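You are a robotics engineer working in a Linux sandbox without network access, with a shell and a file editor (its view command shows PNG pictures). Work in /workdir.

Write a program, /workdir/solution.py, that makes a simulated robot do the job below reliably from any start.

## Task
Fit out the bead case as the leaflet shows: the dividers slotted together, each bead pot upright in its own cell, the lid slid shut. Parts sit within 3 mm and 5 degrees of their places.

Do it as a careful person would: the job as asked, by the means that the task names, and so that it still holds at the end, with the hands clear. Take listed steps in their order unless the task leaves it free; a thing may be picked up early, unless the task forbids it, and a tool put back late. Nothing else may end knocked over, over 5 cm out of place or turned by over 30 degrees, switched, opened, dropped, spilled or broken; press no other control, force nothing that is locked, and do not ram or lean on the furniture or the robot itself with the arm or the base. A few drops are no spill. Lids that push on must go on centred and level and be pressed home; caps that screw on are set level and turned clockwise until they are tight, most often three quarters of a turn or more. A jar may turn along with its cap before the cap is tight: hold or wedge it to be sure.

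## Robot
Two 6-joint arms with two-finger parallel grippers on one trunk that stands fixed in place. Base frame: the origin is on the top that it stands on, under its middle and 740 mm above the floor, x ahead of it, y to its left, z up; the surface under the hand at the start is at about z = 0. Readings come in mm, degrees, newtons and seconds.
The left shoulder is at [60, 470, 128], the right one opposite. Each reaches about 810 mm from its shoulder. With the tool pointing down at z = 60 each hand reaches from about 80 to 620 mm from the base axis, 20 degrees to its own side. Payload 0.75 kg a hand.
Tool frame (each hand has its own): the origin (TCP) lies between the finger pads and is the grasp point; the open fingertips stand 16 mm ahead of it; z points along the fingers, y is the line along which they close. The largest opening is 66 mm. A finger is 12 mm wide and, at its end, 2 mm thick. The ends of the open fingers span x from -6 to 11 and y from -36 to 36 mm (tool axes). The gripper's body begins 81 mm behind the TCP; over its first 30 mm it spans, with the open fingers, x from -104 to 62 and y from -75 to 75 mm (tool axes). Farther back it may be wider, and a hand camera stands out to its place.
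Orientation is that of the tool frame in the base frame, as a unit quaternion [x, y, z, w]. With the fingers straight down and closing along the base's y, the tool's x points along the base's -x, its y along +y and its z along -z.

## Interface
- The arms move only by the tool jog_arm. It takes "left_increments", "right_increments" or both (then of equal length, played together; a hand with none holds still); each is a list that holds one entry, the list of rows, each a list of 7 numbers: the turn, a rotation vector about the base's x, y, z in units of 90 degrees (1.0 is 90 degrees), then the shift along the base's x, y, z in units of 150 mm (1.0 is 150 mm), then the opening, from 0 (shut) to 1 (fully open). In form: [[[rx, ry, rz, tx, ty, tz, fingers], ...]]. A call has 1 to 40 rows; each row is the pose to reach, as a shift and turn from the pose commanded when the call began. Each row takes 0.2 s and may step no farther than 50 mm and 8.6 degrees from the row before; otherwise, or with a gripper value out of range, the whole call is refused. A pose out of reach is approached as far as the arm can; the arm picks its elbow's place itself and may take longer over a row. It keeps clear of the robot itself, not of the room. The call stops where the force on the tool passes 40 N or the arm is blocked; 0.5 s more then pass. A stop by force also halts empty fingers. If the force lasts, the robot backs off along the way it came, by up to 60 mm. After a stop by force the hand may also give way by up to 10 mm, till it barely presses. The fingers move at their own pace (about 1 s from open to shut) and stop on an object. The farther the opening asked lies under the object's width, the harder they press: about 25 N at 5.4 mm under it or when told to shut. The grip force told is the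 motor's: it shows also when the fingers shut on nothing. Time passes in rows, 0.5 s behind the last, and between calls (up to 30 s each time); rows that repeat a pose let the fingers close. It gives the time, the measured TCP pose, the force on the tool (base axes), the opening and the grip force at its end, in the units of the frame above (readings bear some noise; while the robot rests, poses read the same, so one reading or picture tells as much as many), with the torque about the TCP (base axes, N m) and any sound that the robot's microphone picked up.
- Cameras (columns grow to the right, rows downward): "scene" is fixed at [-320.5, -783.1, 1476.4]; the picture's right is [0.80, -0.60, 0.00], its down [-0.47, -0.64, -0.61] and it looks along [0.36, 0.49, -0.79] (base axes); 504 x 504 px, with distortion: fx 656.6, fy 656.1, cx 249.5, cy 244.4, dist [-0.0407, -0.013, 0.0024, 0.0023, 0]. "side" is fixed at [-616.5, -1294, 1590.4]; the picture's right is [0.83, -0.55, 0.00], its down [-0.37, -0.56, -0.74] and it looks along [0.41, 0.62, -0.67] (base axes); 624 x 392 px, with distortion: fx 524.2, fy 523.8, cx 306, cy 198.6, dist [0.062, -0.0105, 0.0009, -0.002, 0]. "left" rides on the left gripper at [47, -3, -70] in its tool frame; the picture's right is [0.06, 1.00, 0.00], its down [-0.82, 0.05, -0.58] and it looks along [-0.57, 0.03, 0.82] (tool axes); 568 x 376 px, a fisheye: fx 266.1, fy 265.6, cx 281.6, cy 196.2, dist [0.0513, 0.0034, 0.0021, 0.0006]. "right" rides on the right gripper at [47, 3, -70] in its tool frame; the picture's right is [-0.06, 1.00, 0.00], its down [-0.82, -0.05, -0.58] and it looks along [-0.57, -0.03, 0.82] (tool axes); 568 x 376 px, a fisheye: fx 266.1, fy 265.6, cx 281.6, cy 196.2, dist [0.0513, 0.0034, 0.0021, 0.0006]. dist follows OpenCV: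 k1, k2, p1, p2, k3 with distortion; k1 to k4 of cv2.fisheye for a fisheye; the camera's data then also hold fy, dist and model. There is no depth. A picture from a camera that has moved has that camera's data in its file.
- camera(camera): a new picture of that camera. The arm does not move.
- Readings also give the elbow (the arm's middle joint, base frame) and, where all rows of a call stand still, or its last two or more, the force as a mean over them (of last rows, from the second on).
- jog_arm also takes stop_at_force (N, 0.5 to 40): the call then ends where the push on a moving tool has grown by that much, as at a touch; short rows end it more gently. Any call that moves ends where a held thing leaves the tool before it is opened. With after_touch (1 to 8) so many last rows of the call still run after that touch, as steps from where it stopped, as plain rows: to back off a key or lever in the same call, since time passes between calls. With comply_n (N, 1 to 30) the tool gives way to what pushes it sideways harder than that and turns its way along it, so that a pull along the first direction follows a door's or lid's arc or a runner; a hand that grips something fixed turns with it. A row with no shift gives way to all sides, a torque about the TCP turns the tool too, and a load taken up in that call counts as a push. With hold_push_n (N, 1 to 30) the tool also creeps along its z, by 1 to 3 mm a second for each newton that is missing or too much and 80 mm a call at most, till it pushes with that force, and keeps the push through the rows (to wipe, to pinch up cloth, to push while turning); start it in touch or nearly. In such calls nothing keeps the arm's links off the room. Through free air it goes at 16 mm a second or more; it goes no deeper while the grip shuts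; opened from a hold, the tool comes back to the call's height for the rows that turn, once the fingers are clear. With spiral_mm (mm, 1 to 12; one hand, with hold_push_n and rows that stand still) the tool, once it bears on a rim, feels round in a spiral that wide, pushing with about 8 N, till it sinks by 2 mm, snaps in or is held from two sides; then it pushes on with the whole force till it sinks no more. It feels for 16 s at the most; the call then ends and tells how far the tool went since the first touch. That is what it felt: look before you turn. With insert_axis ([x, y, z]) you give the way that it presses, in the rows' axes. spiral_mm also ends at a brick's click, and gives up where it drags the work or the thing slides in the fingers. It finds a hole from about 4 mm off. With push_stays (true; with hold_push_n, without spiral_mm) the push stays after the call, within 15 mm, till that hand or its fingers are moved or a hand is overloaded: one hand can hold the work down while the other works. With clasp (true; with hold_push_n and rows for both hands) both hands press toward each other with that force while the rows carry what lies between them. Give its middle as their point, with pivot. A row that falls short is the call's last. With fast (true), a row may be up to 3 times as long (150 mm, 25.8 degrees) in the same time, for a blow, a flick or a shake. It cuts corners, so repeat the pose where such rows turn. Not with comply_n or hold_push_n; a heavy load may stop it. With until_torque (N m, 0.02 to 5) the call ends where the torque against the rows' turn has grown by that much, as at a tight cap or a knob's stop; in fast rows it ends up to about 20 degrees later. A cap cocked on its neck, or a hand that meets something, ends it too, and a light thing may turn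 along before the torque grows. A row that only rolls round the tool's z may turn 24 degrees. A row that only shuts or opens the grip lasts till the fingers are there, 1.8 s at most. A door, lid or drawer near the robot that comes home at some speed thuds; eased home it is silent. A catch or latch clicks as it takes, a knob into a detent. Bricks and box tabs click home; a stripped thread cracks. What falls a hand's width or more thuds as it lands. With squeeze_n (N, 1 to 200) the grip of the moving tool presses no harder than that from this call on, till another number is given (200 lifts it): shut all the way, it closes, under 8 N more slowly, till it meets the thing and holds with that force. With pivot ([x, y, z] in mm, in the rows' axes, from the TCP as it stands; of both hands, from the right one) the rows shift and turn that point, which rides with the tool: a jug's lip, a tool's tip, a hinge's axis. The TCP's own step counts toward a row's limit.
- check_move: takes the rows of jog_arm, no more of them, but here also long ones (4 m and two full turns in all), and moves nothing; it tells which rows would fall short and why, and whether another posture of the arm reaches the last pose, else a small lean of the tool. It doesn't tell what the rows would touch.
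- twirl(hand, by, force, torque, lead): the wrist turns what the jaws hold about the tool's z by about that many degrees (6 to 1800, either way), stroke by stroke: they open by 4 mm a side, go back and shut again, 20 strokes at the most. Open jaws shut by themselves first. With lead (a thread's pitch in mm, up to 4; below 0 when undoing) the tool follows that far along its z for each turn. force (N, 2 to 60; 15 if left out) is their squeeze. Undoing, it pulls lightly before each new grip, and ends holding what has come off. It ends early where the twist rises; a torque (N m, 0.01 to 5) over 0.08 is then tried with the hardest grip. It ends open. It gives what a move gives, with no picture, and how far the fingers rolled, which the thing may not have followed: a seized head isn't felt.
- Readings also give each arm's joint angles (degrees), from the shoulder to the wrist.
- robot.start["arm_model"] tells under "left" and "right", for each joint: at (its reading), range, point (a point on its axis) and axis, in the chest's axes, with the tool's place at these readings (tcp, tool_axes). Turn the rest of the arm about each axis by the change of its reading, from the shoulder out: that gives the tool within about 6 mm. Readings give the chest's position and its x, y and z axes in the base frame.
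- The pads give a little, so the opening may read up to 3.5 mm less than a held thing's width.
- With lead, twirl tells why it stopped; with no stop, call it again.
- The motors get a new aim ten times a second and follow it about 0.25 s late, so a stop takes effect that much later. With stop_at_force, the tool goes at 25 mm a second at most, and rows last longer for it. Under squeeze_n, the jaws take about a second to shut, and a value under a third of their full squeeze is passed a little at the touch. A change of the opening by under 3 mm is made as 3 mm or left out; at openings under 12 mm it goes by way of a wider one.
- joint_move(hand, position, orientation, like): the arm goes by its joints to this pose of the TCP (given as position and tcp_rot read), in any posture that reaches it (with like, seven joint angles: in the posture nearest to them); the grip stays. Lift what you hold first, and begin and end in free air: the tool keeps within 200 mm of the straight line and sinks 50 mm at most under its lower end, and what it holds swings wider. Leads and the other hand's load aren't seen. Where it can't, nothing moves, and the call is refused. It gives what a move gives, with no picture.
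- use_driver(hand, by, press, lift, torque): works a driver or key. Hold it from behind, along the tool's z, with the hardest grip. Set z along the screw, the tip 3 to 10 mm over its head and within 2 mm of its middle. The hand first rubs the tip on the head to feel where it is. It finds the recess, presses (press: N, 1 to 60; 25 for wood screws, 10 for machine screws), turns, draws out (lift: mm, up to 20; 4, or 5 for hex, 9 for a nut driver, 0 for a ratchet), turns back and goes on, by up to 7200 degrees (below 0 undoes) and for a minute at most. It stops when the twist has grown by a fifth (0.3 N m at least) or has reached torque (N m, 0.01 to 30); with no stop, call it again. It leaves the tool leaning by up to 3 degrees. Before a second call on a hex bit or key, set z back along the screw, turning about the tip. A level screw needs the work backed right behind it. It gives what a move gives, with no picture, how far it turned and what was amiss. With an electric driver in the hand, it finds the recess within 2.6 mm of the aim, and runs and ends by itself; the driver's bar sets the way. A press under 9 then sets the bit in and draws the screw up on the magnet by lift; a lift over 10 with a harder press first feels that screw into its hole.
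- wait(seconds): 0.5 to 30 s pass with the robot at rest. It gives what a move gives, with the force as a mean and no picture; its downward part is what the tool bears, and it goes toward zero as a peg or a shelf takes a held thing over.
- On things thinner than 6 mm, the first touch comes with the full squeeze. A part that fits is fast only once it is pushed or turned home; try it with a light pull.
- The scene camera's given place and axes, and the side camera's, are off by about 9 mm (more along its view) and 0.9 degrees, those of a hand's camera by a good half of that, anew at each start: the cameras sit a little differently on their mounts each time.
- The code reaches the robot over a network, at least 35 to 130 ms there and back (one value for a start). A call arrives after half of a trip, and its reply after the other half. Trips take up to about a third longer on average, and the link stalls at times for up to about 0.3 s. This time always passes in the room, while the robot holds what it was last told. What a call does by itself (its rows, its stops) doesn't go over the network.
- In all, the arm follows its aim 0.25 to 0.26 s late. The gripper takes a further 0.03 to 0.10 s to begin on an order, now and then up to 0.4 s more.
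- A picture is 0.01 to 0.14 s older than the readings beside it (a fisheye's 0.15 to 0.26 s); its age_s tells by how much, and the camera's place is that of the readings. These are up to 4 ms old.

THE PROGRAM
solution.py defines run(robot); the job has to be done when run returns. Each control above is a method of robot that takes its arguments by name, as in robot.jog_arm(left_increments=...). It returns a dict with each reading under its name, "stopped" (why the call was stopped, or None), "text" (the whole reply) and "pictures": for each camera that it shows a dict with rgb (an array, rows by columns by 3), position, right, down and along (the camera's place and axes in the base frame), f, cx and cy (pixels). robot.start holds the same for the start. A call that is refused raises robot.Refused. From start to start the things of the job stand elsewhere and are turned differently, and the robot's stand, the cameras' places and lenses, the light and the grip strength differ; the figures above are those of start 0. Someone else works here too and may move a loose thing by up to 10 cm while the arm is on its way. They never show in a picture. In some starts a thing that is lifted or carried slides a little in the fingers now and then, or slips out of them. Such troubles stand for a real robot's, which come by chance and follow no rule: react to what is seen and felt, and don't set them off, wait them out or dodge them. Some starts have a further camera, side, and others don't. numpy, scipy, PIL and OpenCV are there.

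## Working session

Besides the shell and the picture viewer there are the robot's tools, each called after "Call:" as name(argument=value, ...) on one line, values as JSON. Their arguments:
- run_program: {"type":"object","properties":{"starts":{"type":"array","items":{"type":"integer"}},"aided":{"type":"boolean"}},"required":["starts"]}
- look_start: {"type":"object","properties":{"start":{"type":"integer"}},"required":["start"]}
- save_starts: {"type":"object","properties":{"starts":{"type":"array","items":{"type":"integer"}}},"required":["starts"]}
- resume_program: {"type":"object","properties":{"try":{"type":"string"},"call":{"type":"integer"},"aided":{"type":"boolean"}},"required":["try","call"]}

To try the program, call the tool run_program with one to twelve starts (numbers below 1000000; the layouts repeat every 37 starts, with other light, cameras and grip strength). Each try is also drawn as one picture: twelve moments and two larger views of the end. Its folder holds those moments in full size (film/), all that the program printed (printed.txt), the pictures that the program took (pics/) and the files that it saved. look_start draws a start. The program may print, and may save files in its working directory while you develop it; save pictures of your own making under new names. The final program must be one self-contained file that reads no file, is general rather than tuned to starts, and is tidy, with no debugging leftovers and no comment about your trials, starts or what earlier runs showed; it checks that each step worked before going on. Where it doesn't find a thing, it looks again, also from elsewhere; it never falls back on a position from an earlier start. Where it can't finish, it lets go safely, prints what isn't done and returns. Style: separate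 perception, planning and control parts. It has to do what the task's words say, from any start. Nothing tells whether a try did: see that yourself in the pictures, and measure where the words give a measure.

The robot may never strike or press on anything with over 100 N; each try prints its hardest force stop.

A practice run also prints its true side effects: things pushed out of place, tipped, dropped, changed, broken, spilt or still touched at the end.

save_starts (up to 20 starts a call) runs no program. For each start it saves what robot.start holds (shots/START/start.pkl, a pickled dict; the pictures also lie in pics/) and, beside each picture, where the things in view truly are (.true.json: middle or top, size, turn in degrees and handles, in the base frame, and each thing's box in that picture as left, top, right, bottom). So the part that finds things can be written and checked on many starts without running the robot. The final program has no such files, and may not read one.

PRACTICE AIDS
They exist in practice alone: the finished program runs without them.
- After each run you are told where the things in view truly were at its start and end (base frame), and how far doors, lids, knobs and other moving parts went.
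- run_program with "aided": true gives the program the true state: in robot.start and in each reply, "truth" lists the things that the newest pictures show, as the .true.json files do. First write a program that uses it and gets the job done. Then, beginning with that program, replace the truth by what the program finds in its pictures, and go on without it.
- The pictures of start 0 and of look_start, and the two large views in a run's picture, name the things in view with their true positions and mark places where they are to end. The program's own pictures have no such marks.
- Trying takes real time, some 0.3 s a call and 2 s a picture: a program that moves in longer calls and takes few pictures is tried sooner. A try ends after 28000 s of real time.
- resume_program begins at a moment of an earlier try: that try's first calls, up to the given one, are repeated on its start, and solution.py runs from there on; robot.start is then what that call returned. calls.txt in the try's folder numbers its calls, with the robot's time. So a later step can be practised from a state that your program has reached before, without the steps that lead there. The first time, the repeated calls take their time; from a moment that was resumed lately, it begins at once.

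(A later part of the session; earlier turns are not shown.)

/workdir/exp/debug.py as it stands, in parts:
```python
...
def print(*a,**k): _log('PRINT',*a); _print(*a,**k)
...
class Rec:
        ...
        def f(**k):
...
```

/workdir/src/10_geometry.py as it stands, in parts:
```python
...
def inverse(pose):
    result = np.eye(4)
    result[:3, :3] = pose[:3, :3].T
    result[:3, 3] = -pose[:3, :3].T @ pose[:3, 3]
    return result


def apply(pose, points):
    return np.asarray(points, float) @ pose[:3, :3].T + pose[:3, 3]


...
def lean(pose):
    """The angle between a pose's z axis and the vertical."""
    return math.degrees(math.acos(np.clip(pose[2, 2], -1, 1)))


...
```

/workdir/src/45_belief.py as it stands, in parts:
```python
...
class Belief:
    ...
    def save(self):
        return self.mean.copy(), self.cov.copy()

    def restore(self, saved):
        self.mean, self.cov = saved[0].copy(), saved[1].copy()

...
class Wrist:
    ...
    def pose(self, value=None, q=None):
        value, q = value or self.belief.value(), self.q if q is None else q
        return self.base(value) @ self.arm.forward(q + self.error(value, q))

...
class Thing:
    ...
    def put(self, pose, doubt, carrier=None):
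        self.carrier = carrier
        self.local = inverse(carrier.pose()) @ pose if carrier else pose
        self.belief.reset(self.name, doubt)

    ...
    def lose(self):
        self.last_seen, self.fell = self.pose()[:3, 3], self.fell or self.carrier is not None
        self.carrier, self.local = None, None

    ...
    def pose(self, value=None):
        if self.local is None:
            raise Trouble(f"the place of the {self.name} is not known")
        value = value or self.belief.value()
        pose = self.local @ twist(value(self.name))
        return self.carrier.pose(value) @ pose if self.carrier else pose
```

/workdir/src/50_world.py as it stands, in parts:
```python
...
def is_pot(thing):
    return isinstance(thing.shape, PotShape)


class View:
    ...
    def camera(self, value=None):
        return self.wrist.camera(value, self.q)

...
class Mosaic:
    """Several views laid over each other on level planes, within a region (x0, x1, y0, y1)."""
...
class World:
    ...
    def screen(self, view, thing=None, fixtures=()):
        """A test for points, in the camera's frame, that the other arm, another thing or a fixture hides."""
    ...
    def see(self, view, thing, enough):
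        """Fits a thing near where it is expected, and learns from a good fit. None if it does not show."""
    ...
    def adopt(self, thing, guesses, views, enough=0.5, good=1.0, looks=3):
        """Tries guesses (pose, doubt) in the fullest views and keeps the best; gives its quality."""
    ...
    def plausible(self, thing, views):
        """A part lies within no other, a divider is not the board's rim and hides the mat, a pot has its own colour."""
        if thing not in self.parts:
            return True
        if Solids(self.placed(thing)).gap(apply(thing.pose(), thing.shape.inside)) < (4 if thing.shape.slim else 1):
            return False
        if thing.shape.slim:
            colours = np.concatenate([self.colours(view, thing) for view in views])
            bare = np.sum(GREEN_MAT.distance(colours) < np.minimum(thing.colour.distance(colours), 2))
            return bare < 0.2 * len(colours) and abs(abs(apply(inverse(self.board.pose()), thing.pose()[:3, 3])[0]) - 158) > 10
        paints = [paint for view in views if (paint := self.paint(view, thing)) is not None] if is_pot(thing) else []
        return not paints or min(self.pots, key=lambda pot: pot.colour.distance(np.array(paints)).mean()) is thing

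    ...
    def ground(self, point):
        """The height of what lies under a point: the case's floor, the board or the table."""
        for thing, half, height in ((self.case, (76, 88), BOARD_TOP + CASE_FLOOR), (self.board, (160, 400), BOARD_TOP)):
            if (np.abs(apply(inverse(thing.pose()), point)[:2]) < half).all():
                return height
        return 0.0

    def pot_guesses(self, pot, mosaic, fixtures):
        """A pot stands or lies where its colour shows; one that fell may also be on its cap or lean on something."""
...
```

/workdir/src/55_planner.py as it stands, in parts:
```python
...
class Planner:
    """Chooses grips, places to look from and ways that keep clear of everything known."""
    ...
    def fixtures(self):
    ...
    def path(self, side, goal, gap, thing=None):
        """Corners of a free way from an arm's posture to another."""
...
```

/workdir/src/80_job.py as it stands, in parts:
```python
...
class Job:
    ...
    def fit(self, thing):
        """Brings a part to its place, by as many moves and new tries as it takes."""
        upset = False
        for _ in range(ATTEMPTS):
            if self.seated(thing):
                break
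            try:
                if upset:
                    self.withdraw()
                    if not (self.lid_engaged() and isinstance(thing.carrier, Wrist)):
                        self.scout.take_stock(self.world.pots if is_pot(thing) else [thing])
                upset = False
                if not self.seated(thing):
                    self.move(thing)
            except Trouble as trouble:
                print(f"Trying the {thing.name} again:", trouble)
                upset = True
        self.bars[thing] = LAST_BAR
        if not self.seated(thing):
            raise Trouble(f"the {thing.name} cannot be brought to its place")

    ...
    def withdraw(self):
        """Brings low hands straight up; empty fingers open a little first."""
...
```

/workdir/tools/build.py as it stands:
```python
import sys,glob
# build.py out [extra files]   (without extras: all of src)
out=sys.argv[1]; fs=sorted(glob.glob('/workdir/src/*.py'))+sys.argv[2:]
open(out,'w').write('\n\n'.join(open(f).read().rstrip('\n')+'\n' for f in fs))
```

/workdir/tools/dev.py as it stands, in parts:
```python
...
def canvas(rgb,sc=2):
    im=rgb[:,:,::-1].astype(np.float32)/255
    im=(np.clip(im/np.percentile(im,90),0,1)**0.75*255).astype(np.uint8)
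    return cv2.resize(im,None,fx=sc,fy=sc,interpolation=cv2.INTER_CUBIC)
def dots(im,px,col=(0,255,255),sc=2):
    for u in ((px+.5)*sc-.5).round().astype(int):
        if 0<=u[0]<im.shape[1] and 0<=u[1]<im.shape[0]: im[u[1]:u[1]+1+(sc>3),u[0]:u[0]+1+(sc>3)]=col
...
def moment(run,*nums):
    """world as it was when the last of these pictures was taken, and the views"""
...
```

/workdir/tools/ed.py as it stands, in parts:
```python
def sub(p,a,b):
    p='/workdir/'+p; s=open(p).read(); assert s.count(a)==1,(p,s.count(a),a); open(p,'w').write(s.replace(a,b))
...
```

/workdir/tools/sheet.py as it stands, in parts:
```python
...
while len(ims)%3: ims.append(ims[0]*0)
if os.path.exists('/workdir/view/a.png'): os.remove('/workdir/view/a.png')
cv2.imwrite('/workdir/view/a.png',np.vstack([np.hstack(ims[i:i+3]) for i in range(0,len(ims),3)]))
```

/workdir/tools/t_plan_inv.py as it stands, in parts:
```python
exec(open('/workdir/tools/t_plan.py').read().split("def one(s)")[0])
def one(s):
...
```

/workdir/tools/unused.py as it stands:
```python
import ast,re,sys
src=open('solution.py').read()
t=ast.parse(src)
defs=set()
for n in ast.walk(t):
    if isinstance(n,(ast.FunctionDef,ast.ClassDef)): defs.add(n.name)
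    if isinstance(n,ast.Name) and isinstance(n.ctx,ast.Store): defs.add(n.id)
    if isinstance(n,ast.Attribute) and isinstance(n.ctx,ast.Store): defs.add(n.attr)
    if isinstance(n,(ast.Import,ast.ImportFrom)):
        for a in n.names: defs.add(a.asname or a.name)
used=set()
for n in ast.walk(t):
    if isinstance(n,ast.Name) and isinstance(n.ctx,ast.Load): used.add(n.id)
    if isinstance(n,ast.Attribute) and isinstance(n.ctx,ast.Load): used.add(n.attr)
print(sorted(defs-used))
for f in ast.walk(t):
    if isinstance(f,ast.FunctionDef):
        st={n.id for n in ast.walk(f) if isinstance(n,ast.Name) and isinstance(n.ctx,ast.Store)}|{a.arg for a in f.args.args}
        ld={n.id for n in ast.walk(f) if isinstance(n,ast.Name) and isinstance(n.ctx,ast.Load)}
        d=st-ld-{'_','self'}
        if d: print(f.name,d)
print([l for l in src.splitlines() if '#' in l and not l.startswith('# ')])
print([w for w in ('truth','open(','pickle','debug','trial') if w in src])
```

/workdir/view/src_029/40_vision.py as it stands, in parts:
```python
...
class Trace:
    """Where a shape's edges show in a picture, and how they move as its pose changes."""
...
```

```bash
cd /workdir && cat tools/dev.py | head -80; cat tools/ed.py; ls runs/032_start283 | grep -E "^m6[01]" | head -20; cat exp/debug.py | head -120
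```

```text
import glob,pickle,sys,time
for _f in sorted(glob.glob('/workdir/src/*.py')): exec(compile(open(_f).read(),_f,'exec'))
np.set_printoptions(precision=2,suppress=True,linewidth=180)
class _L: pass
def qof(arm,st,side):
    return arm.joints(st)
def load(run):
    log=pickle.load(open(run+'/log.pkl','rb')); out=[]; last=None; start=log[0][2]
    if 'arm_model' not in start: start=pickle.load(open('/workdir/shots/0/start.pkl','rb'))
    arms={h:Arm(h,start) for h in('left','right')}
    for k,(kind,a,r) in enumerate(log):
        if 'right_position' in r: last=r
        for c,p in r.get('pictures',{}).items():
            if c in arms: out.append(dict(data=p,side=c,call=k,tag=a.get('tag','') if isinstance(a,dict) else str(a),truth=r.get('truth'),q={h:qof(arms[h],last,h) for h in arms},gap={h:last[h+'_finger_gap'] for h in arms}))
    return start,arms,out
def canvas(rgb,sc=2):
    im=rgb[:,:,::-1].astype(np.float32)/255
    im=(np.clip(im/np.percentile(im,90),0,1)**0.75*255).astype(np.uint8)
    return cv2.resize(im,None,fx=sc,fy=sc,interpolation=cv2.INTER_CUBIC)
def dots(im,px,col=(0,255,255),sc=2):
    for u in ((px+.5)*sc-.5).round().astype(int):
        if 0<=u[0]<im.shape[1] and 0<=u[1]<im.shape[0]: im[u[1]:u[1]+1+(sc>3),u[0]:u[0]+1+(sc>3)]=col
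def label(im,t,y=18): cv2.putText(im,t,(5,y),0,0.55,(0,255,255),1)
def sheet(ims,cols,out):
    h=max(i.shape[0] for i in ims);w=max(i.shape[1] for i in ims)
    M=np.zeros(((len(ims)+cols-1)//cols*h,cols*w,3),np.uint8)
    for k,i in enumerate(ims): M[(k//cols)*h:(k//cols)*h+i.shape[0],(k%cols)*w:(k%cols)*w+i.shape[1]]=i
    cv2.imwrite(out,M)
NOBLOCK=lambda p:np.zeros(len(p),bool)
def cams(name):
    d=pickle.load(open('/workdir/view/cams_%s.pkl'%name,'rb'))
    for v in d['views']: v['pic']=Picture(v['data'],v['gains']); v['pic'].mask_fingers(v['tool'],v['gap'])
    return d['views'],d['base']
def ortho(v,o,ex,ey,nx,ny,step,grid=10):
    P=np.array(o,float)+np.arange(nx)[None,:,None]*step*np.array(ex)+np.arange(ny)[:,None,None]*step*np.array(ey)
    px=v['pic'].project(apply(inverse(v['cam']),P)).astype(np.float32); im=cv2.remap(canvas(v['data']['rgb'],1),px,None,cv2.INTER_CUBIC)
    a=np.dot(o,ex); b=np.dot(o,ey); sx=np.sum(ex) if np.abs(ex).max()==1 else 1; sy=np.sum(ey) if np.abs(ey).max()==1 else 1
    for g in np.arange(np.ceil(a/grid)*grid,a+nx*step,grid):
        X=int(round((g-a)/step)); im[::6,X:X+1]=(255,255,0); cv2.putText(im,'%g'%(g*sx),(X+2,12),0,.35,(0,255,255),1)
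    for g in np.arange(np.ceil(b/grid)*grid,b+ny*step,grid):
        Y=int(round((g-b)/step)); im[Y:Y+1,::6]=(255,255,0); cv2.putText(im,'%g'%(g*sy),(2,Y-2),0,.35,(0,255,255),1)
    return im
import json
def truth0(s):
    tr={}
    for f in glob.glob(f'/workdir/shots/{s}/pics/*.true.json'):
        for t in json.load(open(f))['things']: tr[t['name'] if 'divider' not in t['name'] else t['name']+str(t['centre'][0])]=t
    cy=[t['centre'][1]+{'woo':0,'sli':245,'lon':245,'sho':245}[n[:3]] for n,t in tr.items() if n[:3] in('woo','sli','lon','sho')][0]
    return cy,tr
def world(s):
    start,arms,ps=load('/workdir/runs/012_start%s'%s); w=World(arms); d=pickle.load(open('/workdir/view/world_%s.pkl'%s,'rb')); V=[]
    w.belief.mean,w.belief.cov,w.gains,w.case.local,w.board.local=d['mean'],d['cov'],d['gains'],d['case'],d['board']
    for p in ps:
        for h in SIDES: w.wrists[h].note(p['q'][h],p['gap'][h])
        v=View(w,p['side'],p['data']); v.tag=p['tag']; v.truth=p['truth']
        if p['call']: V.append(v)
    return start,w,V
def survey(name):
    d=pickle.load(open('/workdir/view/survey_%s.pkl'%name,'rb')); w=World({h:Arm(h,d['start']) for h in SIDES}); V=[]
    w.belief.mean,w.belief.cov,w.gains,w.case.local,w.board.local=d['mean'].copy(),d['cov'].copy(),d['gains'],d['case'],d['board']
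    for v in d['views']:
        a,b=w.wrists[v['side']],w.wrists[w.other(v['side'])]; a.q,a.gap,b.q,b.gap=v['q'],v['gap'],v['oq'],v['og']; V.append(View(w,v['side'],v['data']))
    for h in SIDES: w.wrists[h].q,w.wrists[h].gap=d['wr'][h]
    return w,V,d['region']
def moment(run,*nums):
    """world as it was when the last of these pictures was taken, and the views"""
    w=World({h:Arm(h,_start0()) for h in SIDES}); V=[]
    for n in nums:
        d=pickle.load(open(run+'/m%03d.pkl'%n,'rb')); w.belief.mean,w.belief.cov,w.gains=d['mean'],d['cov'].astype(float)+1e-6*np.eye(len(d['mean'])),d['gains']; car={'case':w.case,None:None,**w.wrists}
        for t,(l,c) in zip([w.case,w.board,*w.parts],d['things']): t.local,t.carrier=l,car[c]
        for h in SIDES: w.wrists[h].q,w.wrists[h].gap=d['wr'][h]
        v=View(w,d['side'],{**d['data'],'rgb':cv2.imdecode(d['data']['rgb'],1)}); v.truth=d['truth']; V.append(v)
    return w,V

@functools.cache
def _start0(): return pickle.load(open('/workdir/shots/0/start.pkl','rb'))
def sub(p,a,b):
    p='/workdir/'+p; s=open(p).read(); assert s.count(a)==1,(p,s.count(a),a); open(p,'w').write(s.replace(a,b))
def span(p,a,b,new):
    p='/workdir/'+p; s=open(p).read(); i=s.index(a); j=s.index(b,i) if b else len(s); open(p,'w').write(s[:i]+new+s[j:])
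m602.pkl
m604.pkl
m611.pkl
m614.pkl
m616.pkl
m618.pkl
import pickle as _pk, time as _tm, os as _os, traceback as _tb
RESUME=None
STOP=None
_F=open('trace.txt','w') if __name__!='x' else None
class _S: calls=0; quiet=0; last=None; t0=_tm.time(); canv={}; truth={}; pic=0
def _log(*a):
    if a==('   -',): return
    _F.write('%3d t%4.0f c%3.0f  '%(_S.calls,_S.last['time'] if _S.last else 0,_tm.process_time())+' '.join(str(x) for x in a)+'\n'); _F.flush()
_print=print
def print(*a,**k): _log('PRINT',*a); _print(*a,**k)
def _r(v,n=1): return '['+' '.join('%.*f'%(n,x) for x in np.ravel(v))+']'
class Rec:
    def __init__(s,robot): s._r=robot; s.start=robot.start; s.Refused=robot.Refused; s.log=[('start',None,robot.start)]; _S.last=robot.start if 'time' in robot.start else None
    def __getattr__(s,n):
        def f(**k):
            _S.calls+=1
            r=getattr(s._r,n)(**k)
            if 'left_position' in r: _S.last=r
            if r.get('stopped'): _log('STOPPED',r['stopped'])
            if n!='camera':
                for key in r:
                    if 'sound' in key or 'hear' in key or 'microphone' in key: _log('SOUND',key,r[key])
            if n=='camera': _S.pic=_S.calls; _S.truth=r.get('truth') or []
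            s.log.append((n,k,{a:b for a,b in r.items() if a!='pictures'})); return r
        return f
def _canvas(rgb,sc=2):
    im=rgb[:,:,::-1].astype(np.float32)/255
    im=(np.clip(im/np.percentile(im,95),0,1)**0.8*255).astype(np.uint8)
    return np.ascontiguousarray(cv2.resize(im,None,fx=sc,fy=sc,interpolation=cv2.INTER_CUBIC))
def _rel(w,t):
    p=inverse(w.case.pose())@t.pose()
    if t is w.case: return _r(untwist(inverse(w.board.pose())@t.pose())[2:]) if w.board.local is not None else ''
    return _r(p[:3,3])+(' ax'+_r(np.degrees(p[:3,2][:2])) if is_pot(t) else ' rot'+_r(untwist(turn(z=-90*round(heading(p)/90))@p)[:3]))
def _true(w,t):
    tr=_S.truth or []; c=[x for x in tr if 'bead case' in x['name'] and x['centre'][2]<80]
    if c and t is w.case: return 'TRUE'+_r(c[0]['centre'],0)+' yaw%d'%(c[0]['yaw']+90)
    if not c or t is w.board: return ''
    C=shift(*c[0]['centre'])@turn(z=c[0]['yaw']+90)@shift(z=-29); p=apply(inverse(w.case.pose()),t.pose()[:3,3])
    o=[x for x in tr if t.name.split()[0] in x['name'].split() and 'board' not in x['name']]
    if not o: return ''
    x=min(o,key=lambda x:np.linalg.norm(apply(inverse(C),x['centre'])-p)); return 'TRUE'+_r(apply(inverse(C),x['centre'])-(0,0,11*(t is w.lid)),0)+' yaw%d tilt%d'%(x['yaw']-c[0]['yaw'],x['tilt'])
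_follow=World.follow
def _draw(w,view,thing):
    if not hasattr(view,'im'): view.im=_canvas(view.data['rgb'])
    tr=Trace(view.picture,thing.shape,inverse(view.camera())@thing.pose(),w.screen(view,thing))
    for u in ((tr.pixels+.5)*2-.5).round().astype(int): view.im[max(u[1],0):u[1]+2,max(u[0],0):u[0]+1]=(0,255,255) if thing is w.case else (255,0,255)
    cv2.imwrite('v%03d.jpg'%getattr(view,'num',0),view.im,[1,88])
_picture=Hand.picture
def picture(h):
    v=_picture(h); v.num=_S.pic; w=h.world; car={id(w.case):'case',**{id(x):k for k,x in w.wrists.items()}}
    _S.moments[v.num]=dict(side=v.side,mean=w.belief.mean.copy(),cov=w.belief.cov.astype(np.float32),gains=dict(w.gains),things=[(t.local,car.get(id(t.carrier))) for t in (w.case,w.board,*w.parts)],wr={k:(x.q,x.gap) for k,x in w.wrists.items()},truth=_S.truth,data={**v.data,'rgb':cv2.imencode('.png',v.data['rgb'])[1]})
    _pk.dump(_S.moments.pop(v.num),open('m%03d.pkl'%v.num,'wb')); return v
_S.moments={}
Hand.picture=picture
_see=World.see; _S.qs=[]
def see(w,view,thing,*a):
    f=_see(w,view,thing,*a); _S.qs.append(view.side[0]+('%.2f'%f.quality if f else '-')); return f
World.see=see
def follow(w,views,thing,*a):
    _S.qs=[]; p0=thing.pose(); q=_follow(w,views,thing,*a)
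    if thing is not w.case or q is None or q<.65 or apart(p0,thing.pose())[0]>.5: _log('  see',thing.name,'%.2f'%q if q is not None else None,','.join(_S.qs),_rel(w,thing),_true(w,thing))
    for v in views: _draw(w,v,thing)
    return q
World.follow=follow
_adopt=World.adopt
def adopt(w,thing,guesses,views,*a,**k):
    _S.quiet+=1
    try: q=_adopt(w,thing,guesses,views,*a,**k)
    finally: _S.quiet-=1
    _log('  adopt',thing.name,'%.2f'%q,len(guesses),_rel(w,thing) if thing.local is not None else None); return q
World.adopt=adopt
def _wrap(cls,name,after=None,before=None):
    f=getattr(cls,name)
    def g(s,*a,**k):
        if before: _log(before(s,*a,**k))
        r=f(s,*a,**k)
        if after: _log(after(s,r,*a,**k))
        return r
    setattr(cls,name,g)
_wrap(Hand,'slide',lambda h,r,p,*a,**k:' slide %s to%s miss%s gap%.1f F%s'%(h.side[0],_r(p[:3,3],0),_r(h.miss(p)),h.wrist.gap,_r(_S.last[h.side+'_ft_force'],0)))
_wrap(Hand,'travel',lambda h,r,q,*a,**k:' travel %s at%s q%s gap%.1f'%(h.side[0],_r(h.wrist.pose()[:3,3],0),_r(h.wrist.q,0),h.wrist.gap))
_wrap(Drive,'set_fingers',lambda d,r,o:' fingers %.0f -> %.1f'%(o,d.wrist.gap))
_wrap(Planner,'route',lambda p,m,t,*a:'ROUTE %s %s grip%s take(c%.2f gap%d room%.1f) to%s lean%.0f leave(c%.2f gap%d room%.1f)'%(t.name,m.side,_r(m.grip.pose[:3,2],2),m.take.cost,m.take.gap,m.take.room,_r(m.pose[:3,3],0),lean(m.pose),m.leave.cost,m.leave.gap,m.leave.room))
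_wrap(Hand,'slide',lambda h,r,*a,**k:'   nose%s'%_r(apply(inverse(h.world.case.pose())@h.load.pose(),[(79,92,0),(-79,92,0)])-[(79,-96,48),(-79,-96,48)]) if h.load is h.world.lid else '   -')
_wrap(World,'cap_evidence',lambda w,r,*a:'  cap %.1f'%r)
def _state(job):
    w=job.world; every=[w.case,w.board,*w.parts]; car={id(w.case):'case',**{id(x):h for h,x in w.wrists.items()}}
    return dict(mean=w.belief.mean,cov=w.belief.cov,gains=w.gains,things=[(t.local,car.get(id(t.carrier)),t.last_seen) for t in every],
      stands=[(p,s.solid) for p,s in job.planner.stands.values()],wr={h:(x.q,x.gap) for h,x in w.wrists.items()},blank={h:(v.data,v.gap) for h,v in job.scout.blank.items()},
      drives={h:{k:v for k,v in x.drive.__dict__.items() if k not in('link','wrist','arm')} for h,x in job.hands.items()},start={k:v for k,v in job._start.items() if k!='pictures'},calls=_S.calls)
def _restore(job,d):
    w=job.world; w.belief.mean,w.belief.cov,w.gains=d['mean'].copy(),d['cov'].copy(),d['gains']; car={'case':w.case,None:None,**w.wrists}
    for t,(l,c,s) in zip([w.case,w.board,*w.parts],d['things']): t.local,t.carrier,t.last_seen=l,car[c],s
    job.planner.stands={t:(p,Solid(s)) for t,(p,s) in zip(w.parts,d['stands'])}; job.planner.explored=True
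    for h in SIDES:
        w.wrists[h].q,w.wrists[h].gap=d['wr'][h][0],d['blank'][h][1]; job.scout.blank[h]=View(w,h,d['blank'][h][0]); w.wrists[h].gap=d['wr'][h][1]; job.hands[h].drive.__dict__.update(d['drives'][h])
    _S.calls=d['calls']
_fit=Job.fit
class _Stop(BaseException): pass
def fit(job,thing,*a,**k):
    if not job.seated(thing):
        _log('=== FIT',thing.name); _pk.dump(_state(job),open('state_%03d.pkl'%_S.calls,'wb'))
        if STOP and thing.name.startswith(STOP): raise _Stop
    try: return _fit(job,thing,*a,**k)
    except Exception as e:
        if not isinstance(e,Trouble): _log(_tb.format_exc()); _print(_tb.format_exc()[-900:])
        raise
Job.fit=fit
def run(robot):
    robot=Rec(robot)
    try:
        if RESUME:
            d=_pk.load(open(RESUME,'rb')); robot.start=d['start']; job=Job(robot); _restore(job,d); job.prepare=lambda:None
        else: job=Job(robot)
        job._start=robot.start; job.run()
    except _Stop: pass
    except Exception: _log(_tb.format_exc()); _print(_tb.format_exc()[-900:])
    finally: _pk.dump(robot.log,open('log.pkl','wb')); _print('real %.0f cpu %.0f calls %d'%(_tm.time()-_S.t0,_tm.process_time(),_S.calls))
_mottle=World.mottle
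def mottle(w,view,pot):
```

```bash
cd /workdir && grep -n "class PotShape" -A48 src/30_parts*; grep -n "class Thing" -A62 src/45_belief*
```

```text
107:class PotShape(Solid):
108-    """A round pot with a slightly wider cap; the origin is its middle, z points to the cap."""
109-    HALF, CAP, BODY, BEADS, NECK = 19.6, 17.45, 16.5, 16.0, 10.2
110-
111-    def __init__(self):
112-        super().__init__([(-18, 18, -18, 18, -20, 20)], 18.0)
113-        self.inside = lattice((-8, 0, 8), (-8, 0, 8), (0, 10))
114-        self.around, self.least = 38 * circle(16), 24
115-        self.skin = np.concatenate([18 * circle(12) + (0, 0, z) for z in (-20, 0, 20)])
116-
117-    def contour(self, eye):
118-        out = circle(48)
119-        along, up = np.cross((0, 0, 1), out), np.array([0.0, 0.0, 1.0])
120-        points, tangents, groups = [], [], []
121-        distance, bearing = math.hypot(*eye[:2]), math.atan2(eye[1], eye[0])
122-        rims = ((self.CAP, self.HALF, eye[2] > self.HALF), (self.CAP, self.NECK, False),
123-                (self.BEADS if eye[2] < -self.HALF - 0.4 * distance else self.BODY, -self.HALF, eye[2] < -self.HALF))
124-        for k, (radius, z, face_shows) in enumerate(rims):
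125-            seen = (out @ eye > radius) | face_shows
126-            points += list(out[seen] * radius + up * z)
127-            tangents += list(along[seen])
128-            groups += list(4 * k + np.flatnonzero(seen) // 12)
129-        walls = ((self.CAP, self.NECK, self.HALF), (self.BODY, -self.HALF, self.NECK))
130-        for k, ((radius, low, high), side) in enumerate(itertools.product(walls, (-1, 1))):
131-            if distance > 1.5 * radius:
132-                a = bearing + side * math.acos(radius / distance)
133-                heights = np.arange(low + 1.5, high, 2.5)
134-                points += [(radius * math.cos(a), radius * math.sin(a), z) for z in heights]
135-                tangents += [up] * len(heights)
136-                groups += [12 + k] * len(heights)
137-        points, tangents, groups = map(np.array, (points, tangents, groups))
138-        seen = ~self.pierces(points, eye, self.CAP - 0.2, self.NECK + 0.2, self.HALF - 0.2)
139-        return points[seen], tangents[seen], groups[seen]
140-
141-    def painted(self, points):
142-        """The cap and the beads behind the bottom have the pot's colour; the body is clear."""
143-        return (points[:, 2] >= self.NECK) | (np.hypot(*points[:, :2].T) < self.BEADS + 0.1)
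144-
145-    def hides(self, points, eye, margin):
146-        return (self.pierces(points, eye, self.CAP + margin, self.NECK - margin, self.HALF + margin)
147-                | self.pierces(points, eye, self.BODY + margin, -self.HALF - margin, self.NECK))
148-
149-    @staticmethod
150-    def pierces(points, eye, radius, low, high):
151-        rays = points - eye
152-        rise = np.where(np.abs(rays[:, 2]) < 1e-6, 1e-6, rays[:, 2])
153-        a, b = (low - eye[2]) / rise, (high - eye[2]) / rise
154-        enter, leave = np.maximum(np.minimum(a, b), 0), np.minimum(np.maximum(a, b), 0.999)
155-        nearest = np.clip(-rays[:, :2] @ eye[:2] / ((rays[:, :2] ** 2).sum(1) + 1e-9), enter, leave)
130:class Thing:
131-    """A part whose pose is known relative to its carrier: the room, a wrist or another thing."""
132-
133-    def __init__(self, belief, name, shape, colour):
134-        self.belief, self.name, self.shape, self.colour = belief, name, shape, colour
135-        self.carrier, self.local, self.last_seen, self.fell = None, None, None, False
136-        belief.reset(name, np.ones(6))
137-
138-    @property
139-    def names(self):
140-        return [self.name] + (self.carrier.names if self.carrier else [])
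141-
142-    def put(self, pose, doubt, carrier=None):
143-        self.carrier = carrier
144-        self.local = inverse(carrier.pose()) @ pose if carrier else pose
145-        self.belief.reset(self.name, doubt)
146-
147-    def turn_over(self):
148-        """Swaps a pot's two ends and keeps about the same doubt."""
149-        self.put(self.pose() @ turn(x=180), np.sqrt(self.belief.cov.diagonal()[self.belief.blocks[self.name]]), self.carrier)
150-
151-    def lose(self):
152-        self.last_seen, self.fell = self.pose()[:3, 3], self.fell or self.carrier is not None
153-        self.carrier, self.local = None, None
154-
155-    def loosen(self, doubt):
156-        """Adds doubt; for a held thing it is given in the axes of the fingertips."""
157-        slopes = np.eye(6)
158-        if isinstance(self.carrier, Wrist):
159-            tips = inverse(self.local) @ shift(*TIP)
160-            slopes = np.array([untwist(tips @ twist(step) @ inverse(tips)) for step in slopes]).T
161-        self.belief.widen(self.name, slopes @ np.diag(np.square(doubt)) @ slopes.T)
162-
163-    def pose(self, value=None):
164-        if self.local is None:
165-            raise Trouble(f"the place of the {self.name} is not known")
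166-        value = value or self.belief.value()
167-        pose = self.local @ twist(value(self.name))
168-        return self.carrier.pose(value) @ pose if self.carrier else pose
```

```bash
cd /workdir && export OMP_NUM_THREADS=1 && cat > /tmp/t283.py <<'EOF'
import sys; sys.path.insert(0,'/workdir/tools')
from dev import *
run='/workdir/runs/032_start283'
w,V=moment(run,614)
pot=w.pots[-1]; pot.fell=True; print(pot.local is None)
v=V[0]
c=w.case.pose(); x,y=apply(c,(-52,-60,0))[:2]
pl=Planner(w,lambda *a:True); pl.explored=True
fx=pl.fixtures()
mos=Mosaic(V,(x-180,x+180,y-180,y+180),3.5,lambda view:w.screen(view,None,fx))
G=list(w.pot_guesses(pot,mos,fx))
print(len(G))
for k,(p,d) in enumerate(G[:24]):
    before=w.belief.save(); pot.put(p,d); f=w.see(v,pot,0.35)
    print(k,apply(inverse(c),p[:3,3]),'%.0f'%lean(p),None if f is None else '%.2f'%f.quality,apply(inverse(c),pot.pose()[:3,3]),'%.0f'%lean(pot.pose()))
    w.belief.restore(before); pot.local=None
q=w.adopt(pot,G,V,enough=0.38,good=0.68); print(q,apply(inverse(c),pot.pose()[:3,3]),lean(pot.pose()))
im=canvas(v.data['rgb']); tr=Trace(v.picture,pot.shape,inverse(v.camera())@pot.pose(),w.screen(v,pot)); dots(im,tr.pixels)
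import os
if os.path.exists('/workdir/view/a.png'): os.remove('/workdir/view/a.png')
cv2.imwrite('/workdir/view/a.png',im)
EOF
python3 /tmp/t283.py
```

```text
True
144
0 [-57.08 -64.94  25.15] 0 0.41 [-52.97 -62.16  25.28] 0
1 [-57.08 -64.94  25.15] 180 0.68 [-52.59 -60.67  25.31] 180
2 [-57.08 -64.94  22.85] 90 0.35 [-55.83 -59.61  23.04] 90
3 [-57.08 -64.94  22.85] 90 0.32 [-57.08 -64.94  22.85] 90
4 [-57.08 -64.94  22.85] 90 0.35 [-49.97 -65.66  23.1 ] 89
5 [-57.08 -64.94  22.85] 90 0.36 [-49.94 -62.1   22.82] 90
6 [-57.08 -64.94  22.85] 90 0.35 [-49.96 -62.25  22.87] 90
7 [-57.08 -64.94  22.85] 90 0.23 [-57.08 -64.94  22.85] 90
8 [-57.08 -64.94  22.85] 90 0.27 [-57.08 -64.94  22.85] 90
9 [-57.08 -64.94  22.85] 90 0.32 [-57.08 -64.94  22.85] 90
10 [-49.82 -44.03  25.16] 0 0.17 [-49.82 -44.03  25.16] 0
11 [-49.82 -44.03  25.16] 180 0.24 [-49.82 -44.03  25.16] 180
12 [-49.82 -44.03  22.86] 90 0.24 [-49.82 -44.03  22.86] 90
13 [-49.82 -44.03  22.86] 90 0.24 [-49.82 -44.03  22.86] 90
14 [-49.82 -44.03  22.86] 90 0.37 [-45.27 -39.21  22.71] 90
15 [-49.82 -44.03  22.86] 90 0.36 [-44.26 -57.33  22.56] 91
16 [-49.82 -44.03  22.86] 90 0.32 [-49.82 -44.03  22.86] 90
17 [-49.82 -44.03  22.86] 90 0.35 [-45.83 -38.35  22.65] 90
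18 [-49.82 -44.03  22.86] 90 0.40 [-45.47 -38.27  22.69] 90
19 [-49.82 -44.03  22.86] 90 0.33 [-49.82 -44.03  22.86] 90
20 [119.06  27.43  20.08] 0 0.07 [119.06  27.43  20.08] 0
21 [119.06  27.43  20.08] 180 0.06 [119.06  27.43  20.08] 180
22 [119.06  27.43  17.78] 90 0.13 [119.06  27.43  17.78] 90
23 [119.06  27.43  17.78] 90 0.17 [119.06  27.43  17.78] 90
0.7551875527310907 [-49.33 -58.8   22.65] 172.07801966791956
```

View /workdir/view/a.png

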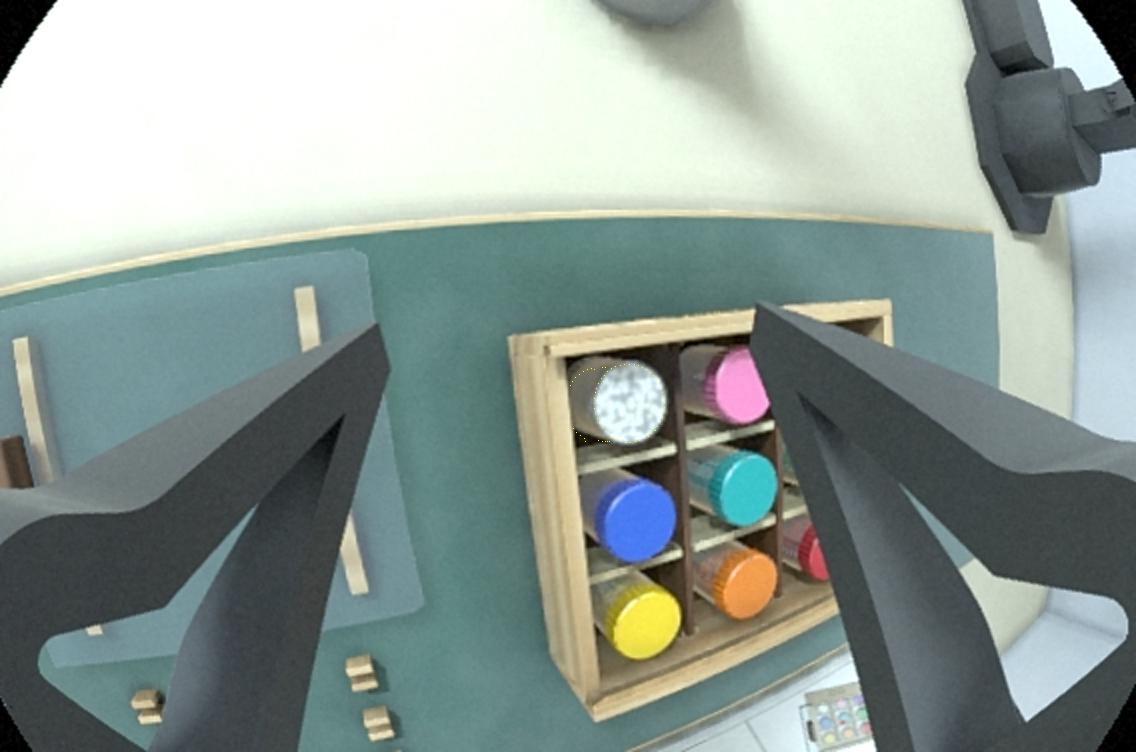

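```bash
cd /workdir && export OMP_NUM_THREADS=1 && python3 - <<'EOF'
import sys; sys.path.insert(0,'tools')
from ed import *
import glob,os
W=os.path.relpath(glob.glob('src/50_*')[0]); J=os.path.relpath(glob.glob('src/80_*')[0])
sub(W,'''        """A part lies within no other, a divider is not the board's rim and hides the mat, a pot has its own colour."""
        if thing not in self.parts:
            return True
''','''        """A part lies within nothing else, a divider is not the board's rim and hides the mat, a pot has its own colour."""
        if thing not in self.parts:
            return True
        lowest = min(apply(thing.pose(), thing.shape.skin), key=lambda point: point[2])
        if lowest[2] < min(self.ground(lowest), self.ground(thing.pose()[:3, 3])) - 6:
            return False
''')
sub(J,'''                self.withdraw()
                thing.lose()
            raise
''','''                self.withdraw()
            if is_pot(thing) and thing.carrier is None:
                thing.lose()
            raise
''')
EOF
python3 /tmp/t283.py | tail -1; grep -n "def put\|def ground" -A3 src/50_* | head; grep -n "skin" src/30_* | head
```

```text
0.7551875527310907 [-49.33 -58.8   22.65] 172.07801966791956
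358:    def ground(self, point):
359-        """The height of what lies under a point: the case's floor, the board or the table."""
360-        for thing, half, height in ((self.case, (76, 88), BOARD_TOP + CASE_FLOOR), (self.board, (160, 400), BOARD_TOP)):
361-            if (np.abs(apply(inverse(thing.pose()), point)[:2]) < half).all():
32:def hidden(points, eye, boxes, skin=0.3):
38:    a, b = (boxes[:, 0::2] + skin - eye) / rays, (boxes[:, 1::2] - skin - eye) / rays
96:        self.skin, self.least = self.points[::4], max(20, len(points) // 16)
115:        self.skin = np.concatenate([18 * circle(12) + (0, 0, z) for z in (-20, 0, 20)])
239:def hand_skin(gap):
```

```bash
cd /workdir && export OMP_NUM_THREADS=1 && python3 tools/build.py solution.py && python3 -m py_compile solution.py && python3 tools/unused.py; wc -l solution.py; grep -n -i -E "pickle|open\(|truth|debug|_log|start [0-9]|TODO|trial" solution.py; awk 'length>135' solution.py | wc -l; cp solution.py view/final_033.py; head -40 solution.py
```

```text
['_']
[]
[]
2304 solution.py
3
"""Fit out the bead case: slot the dividers in, set the nine pots, slide the lid shut.

Parts of this file: geometry, models, perception, planning, control, the job.
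Lengths are in mm and angles in degrees. Poses are 4 x 4 matrices in a world frame
that is level with the table and lies close to the robot's base frame.
"""
import copy
import functools
import heapq
import itertools
import math
from dataclasses import dataclass

import cv2
import numpy as np
from scipy.spatial import cKDTree
from scipy.spatial.transform import Rotation


# ======================================================================================
# Geometry
# ======================================================================================


class Trouble(Exception):
    """A step did not go as planned."""


def shift(x=0.0, y=0.0, z=0.0):
    pose = np.eye(4)
    pose[:3, 3] = x, y, z
    return pose


def twist(v):
    """The pose for a rotation vector v[:3] and a shift v[3:]."""
    pose = shift(*v[3:])
    pose[:3, :3] = cv2.Rodrigues(np.radians(np.array(v[:3], float)))[0]
    return pose
```

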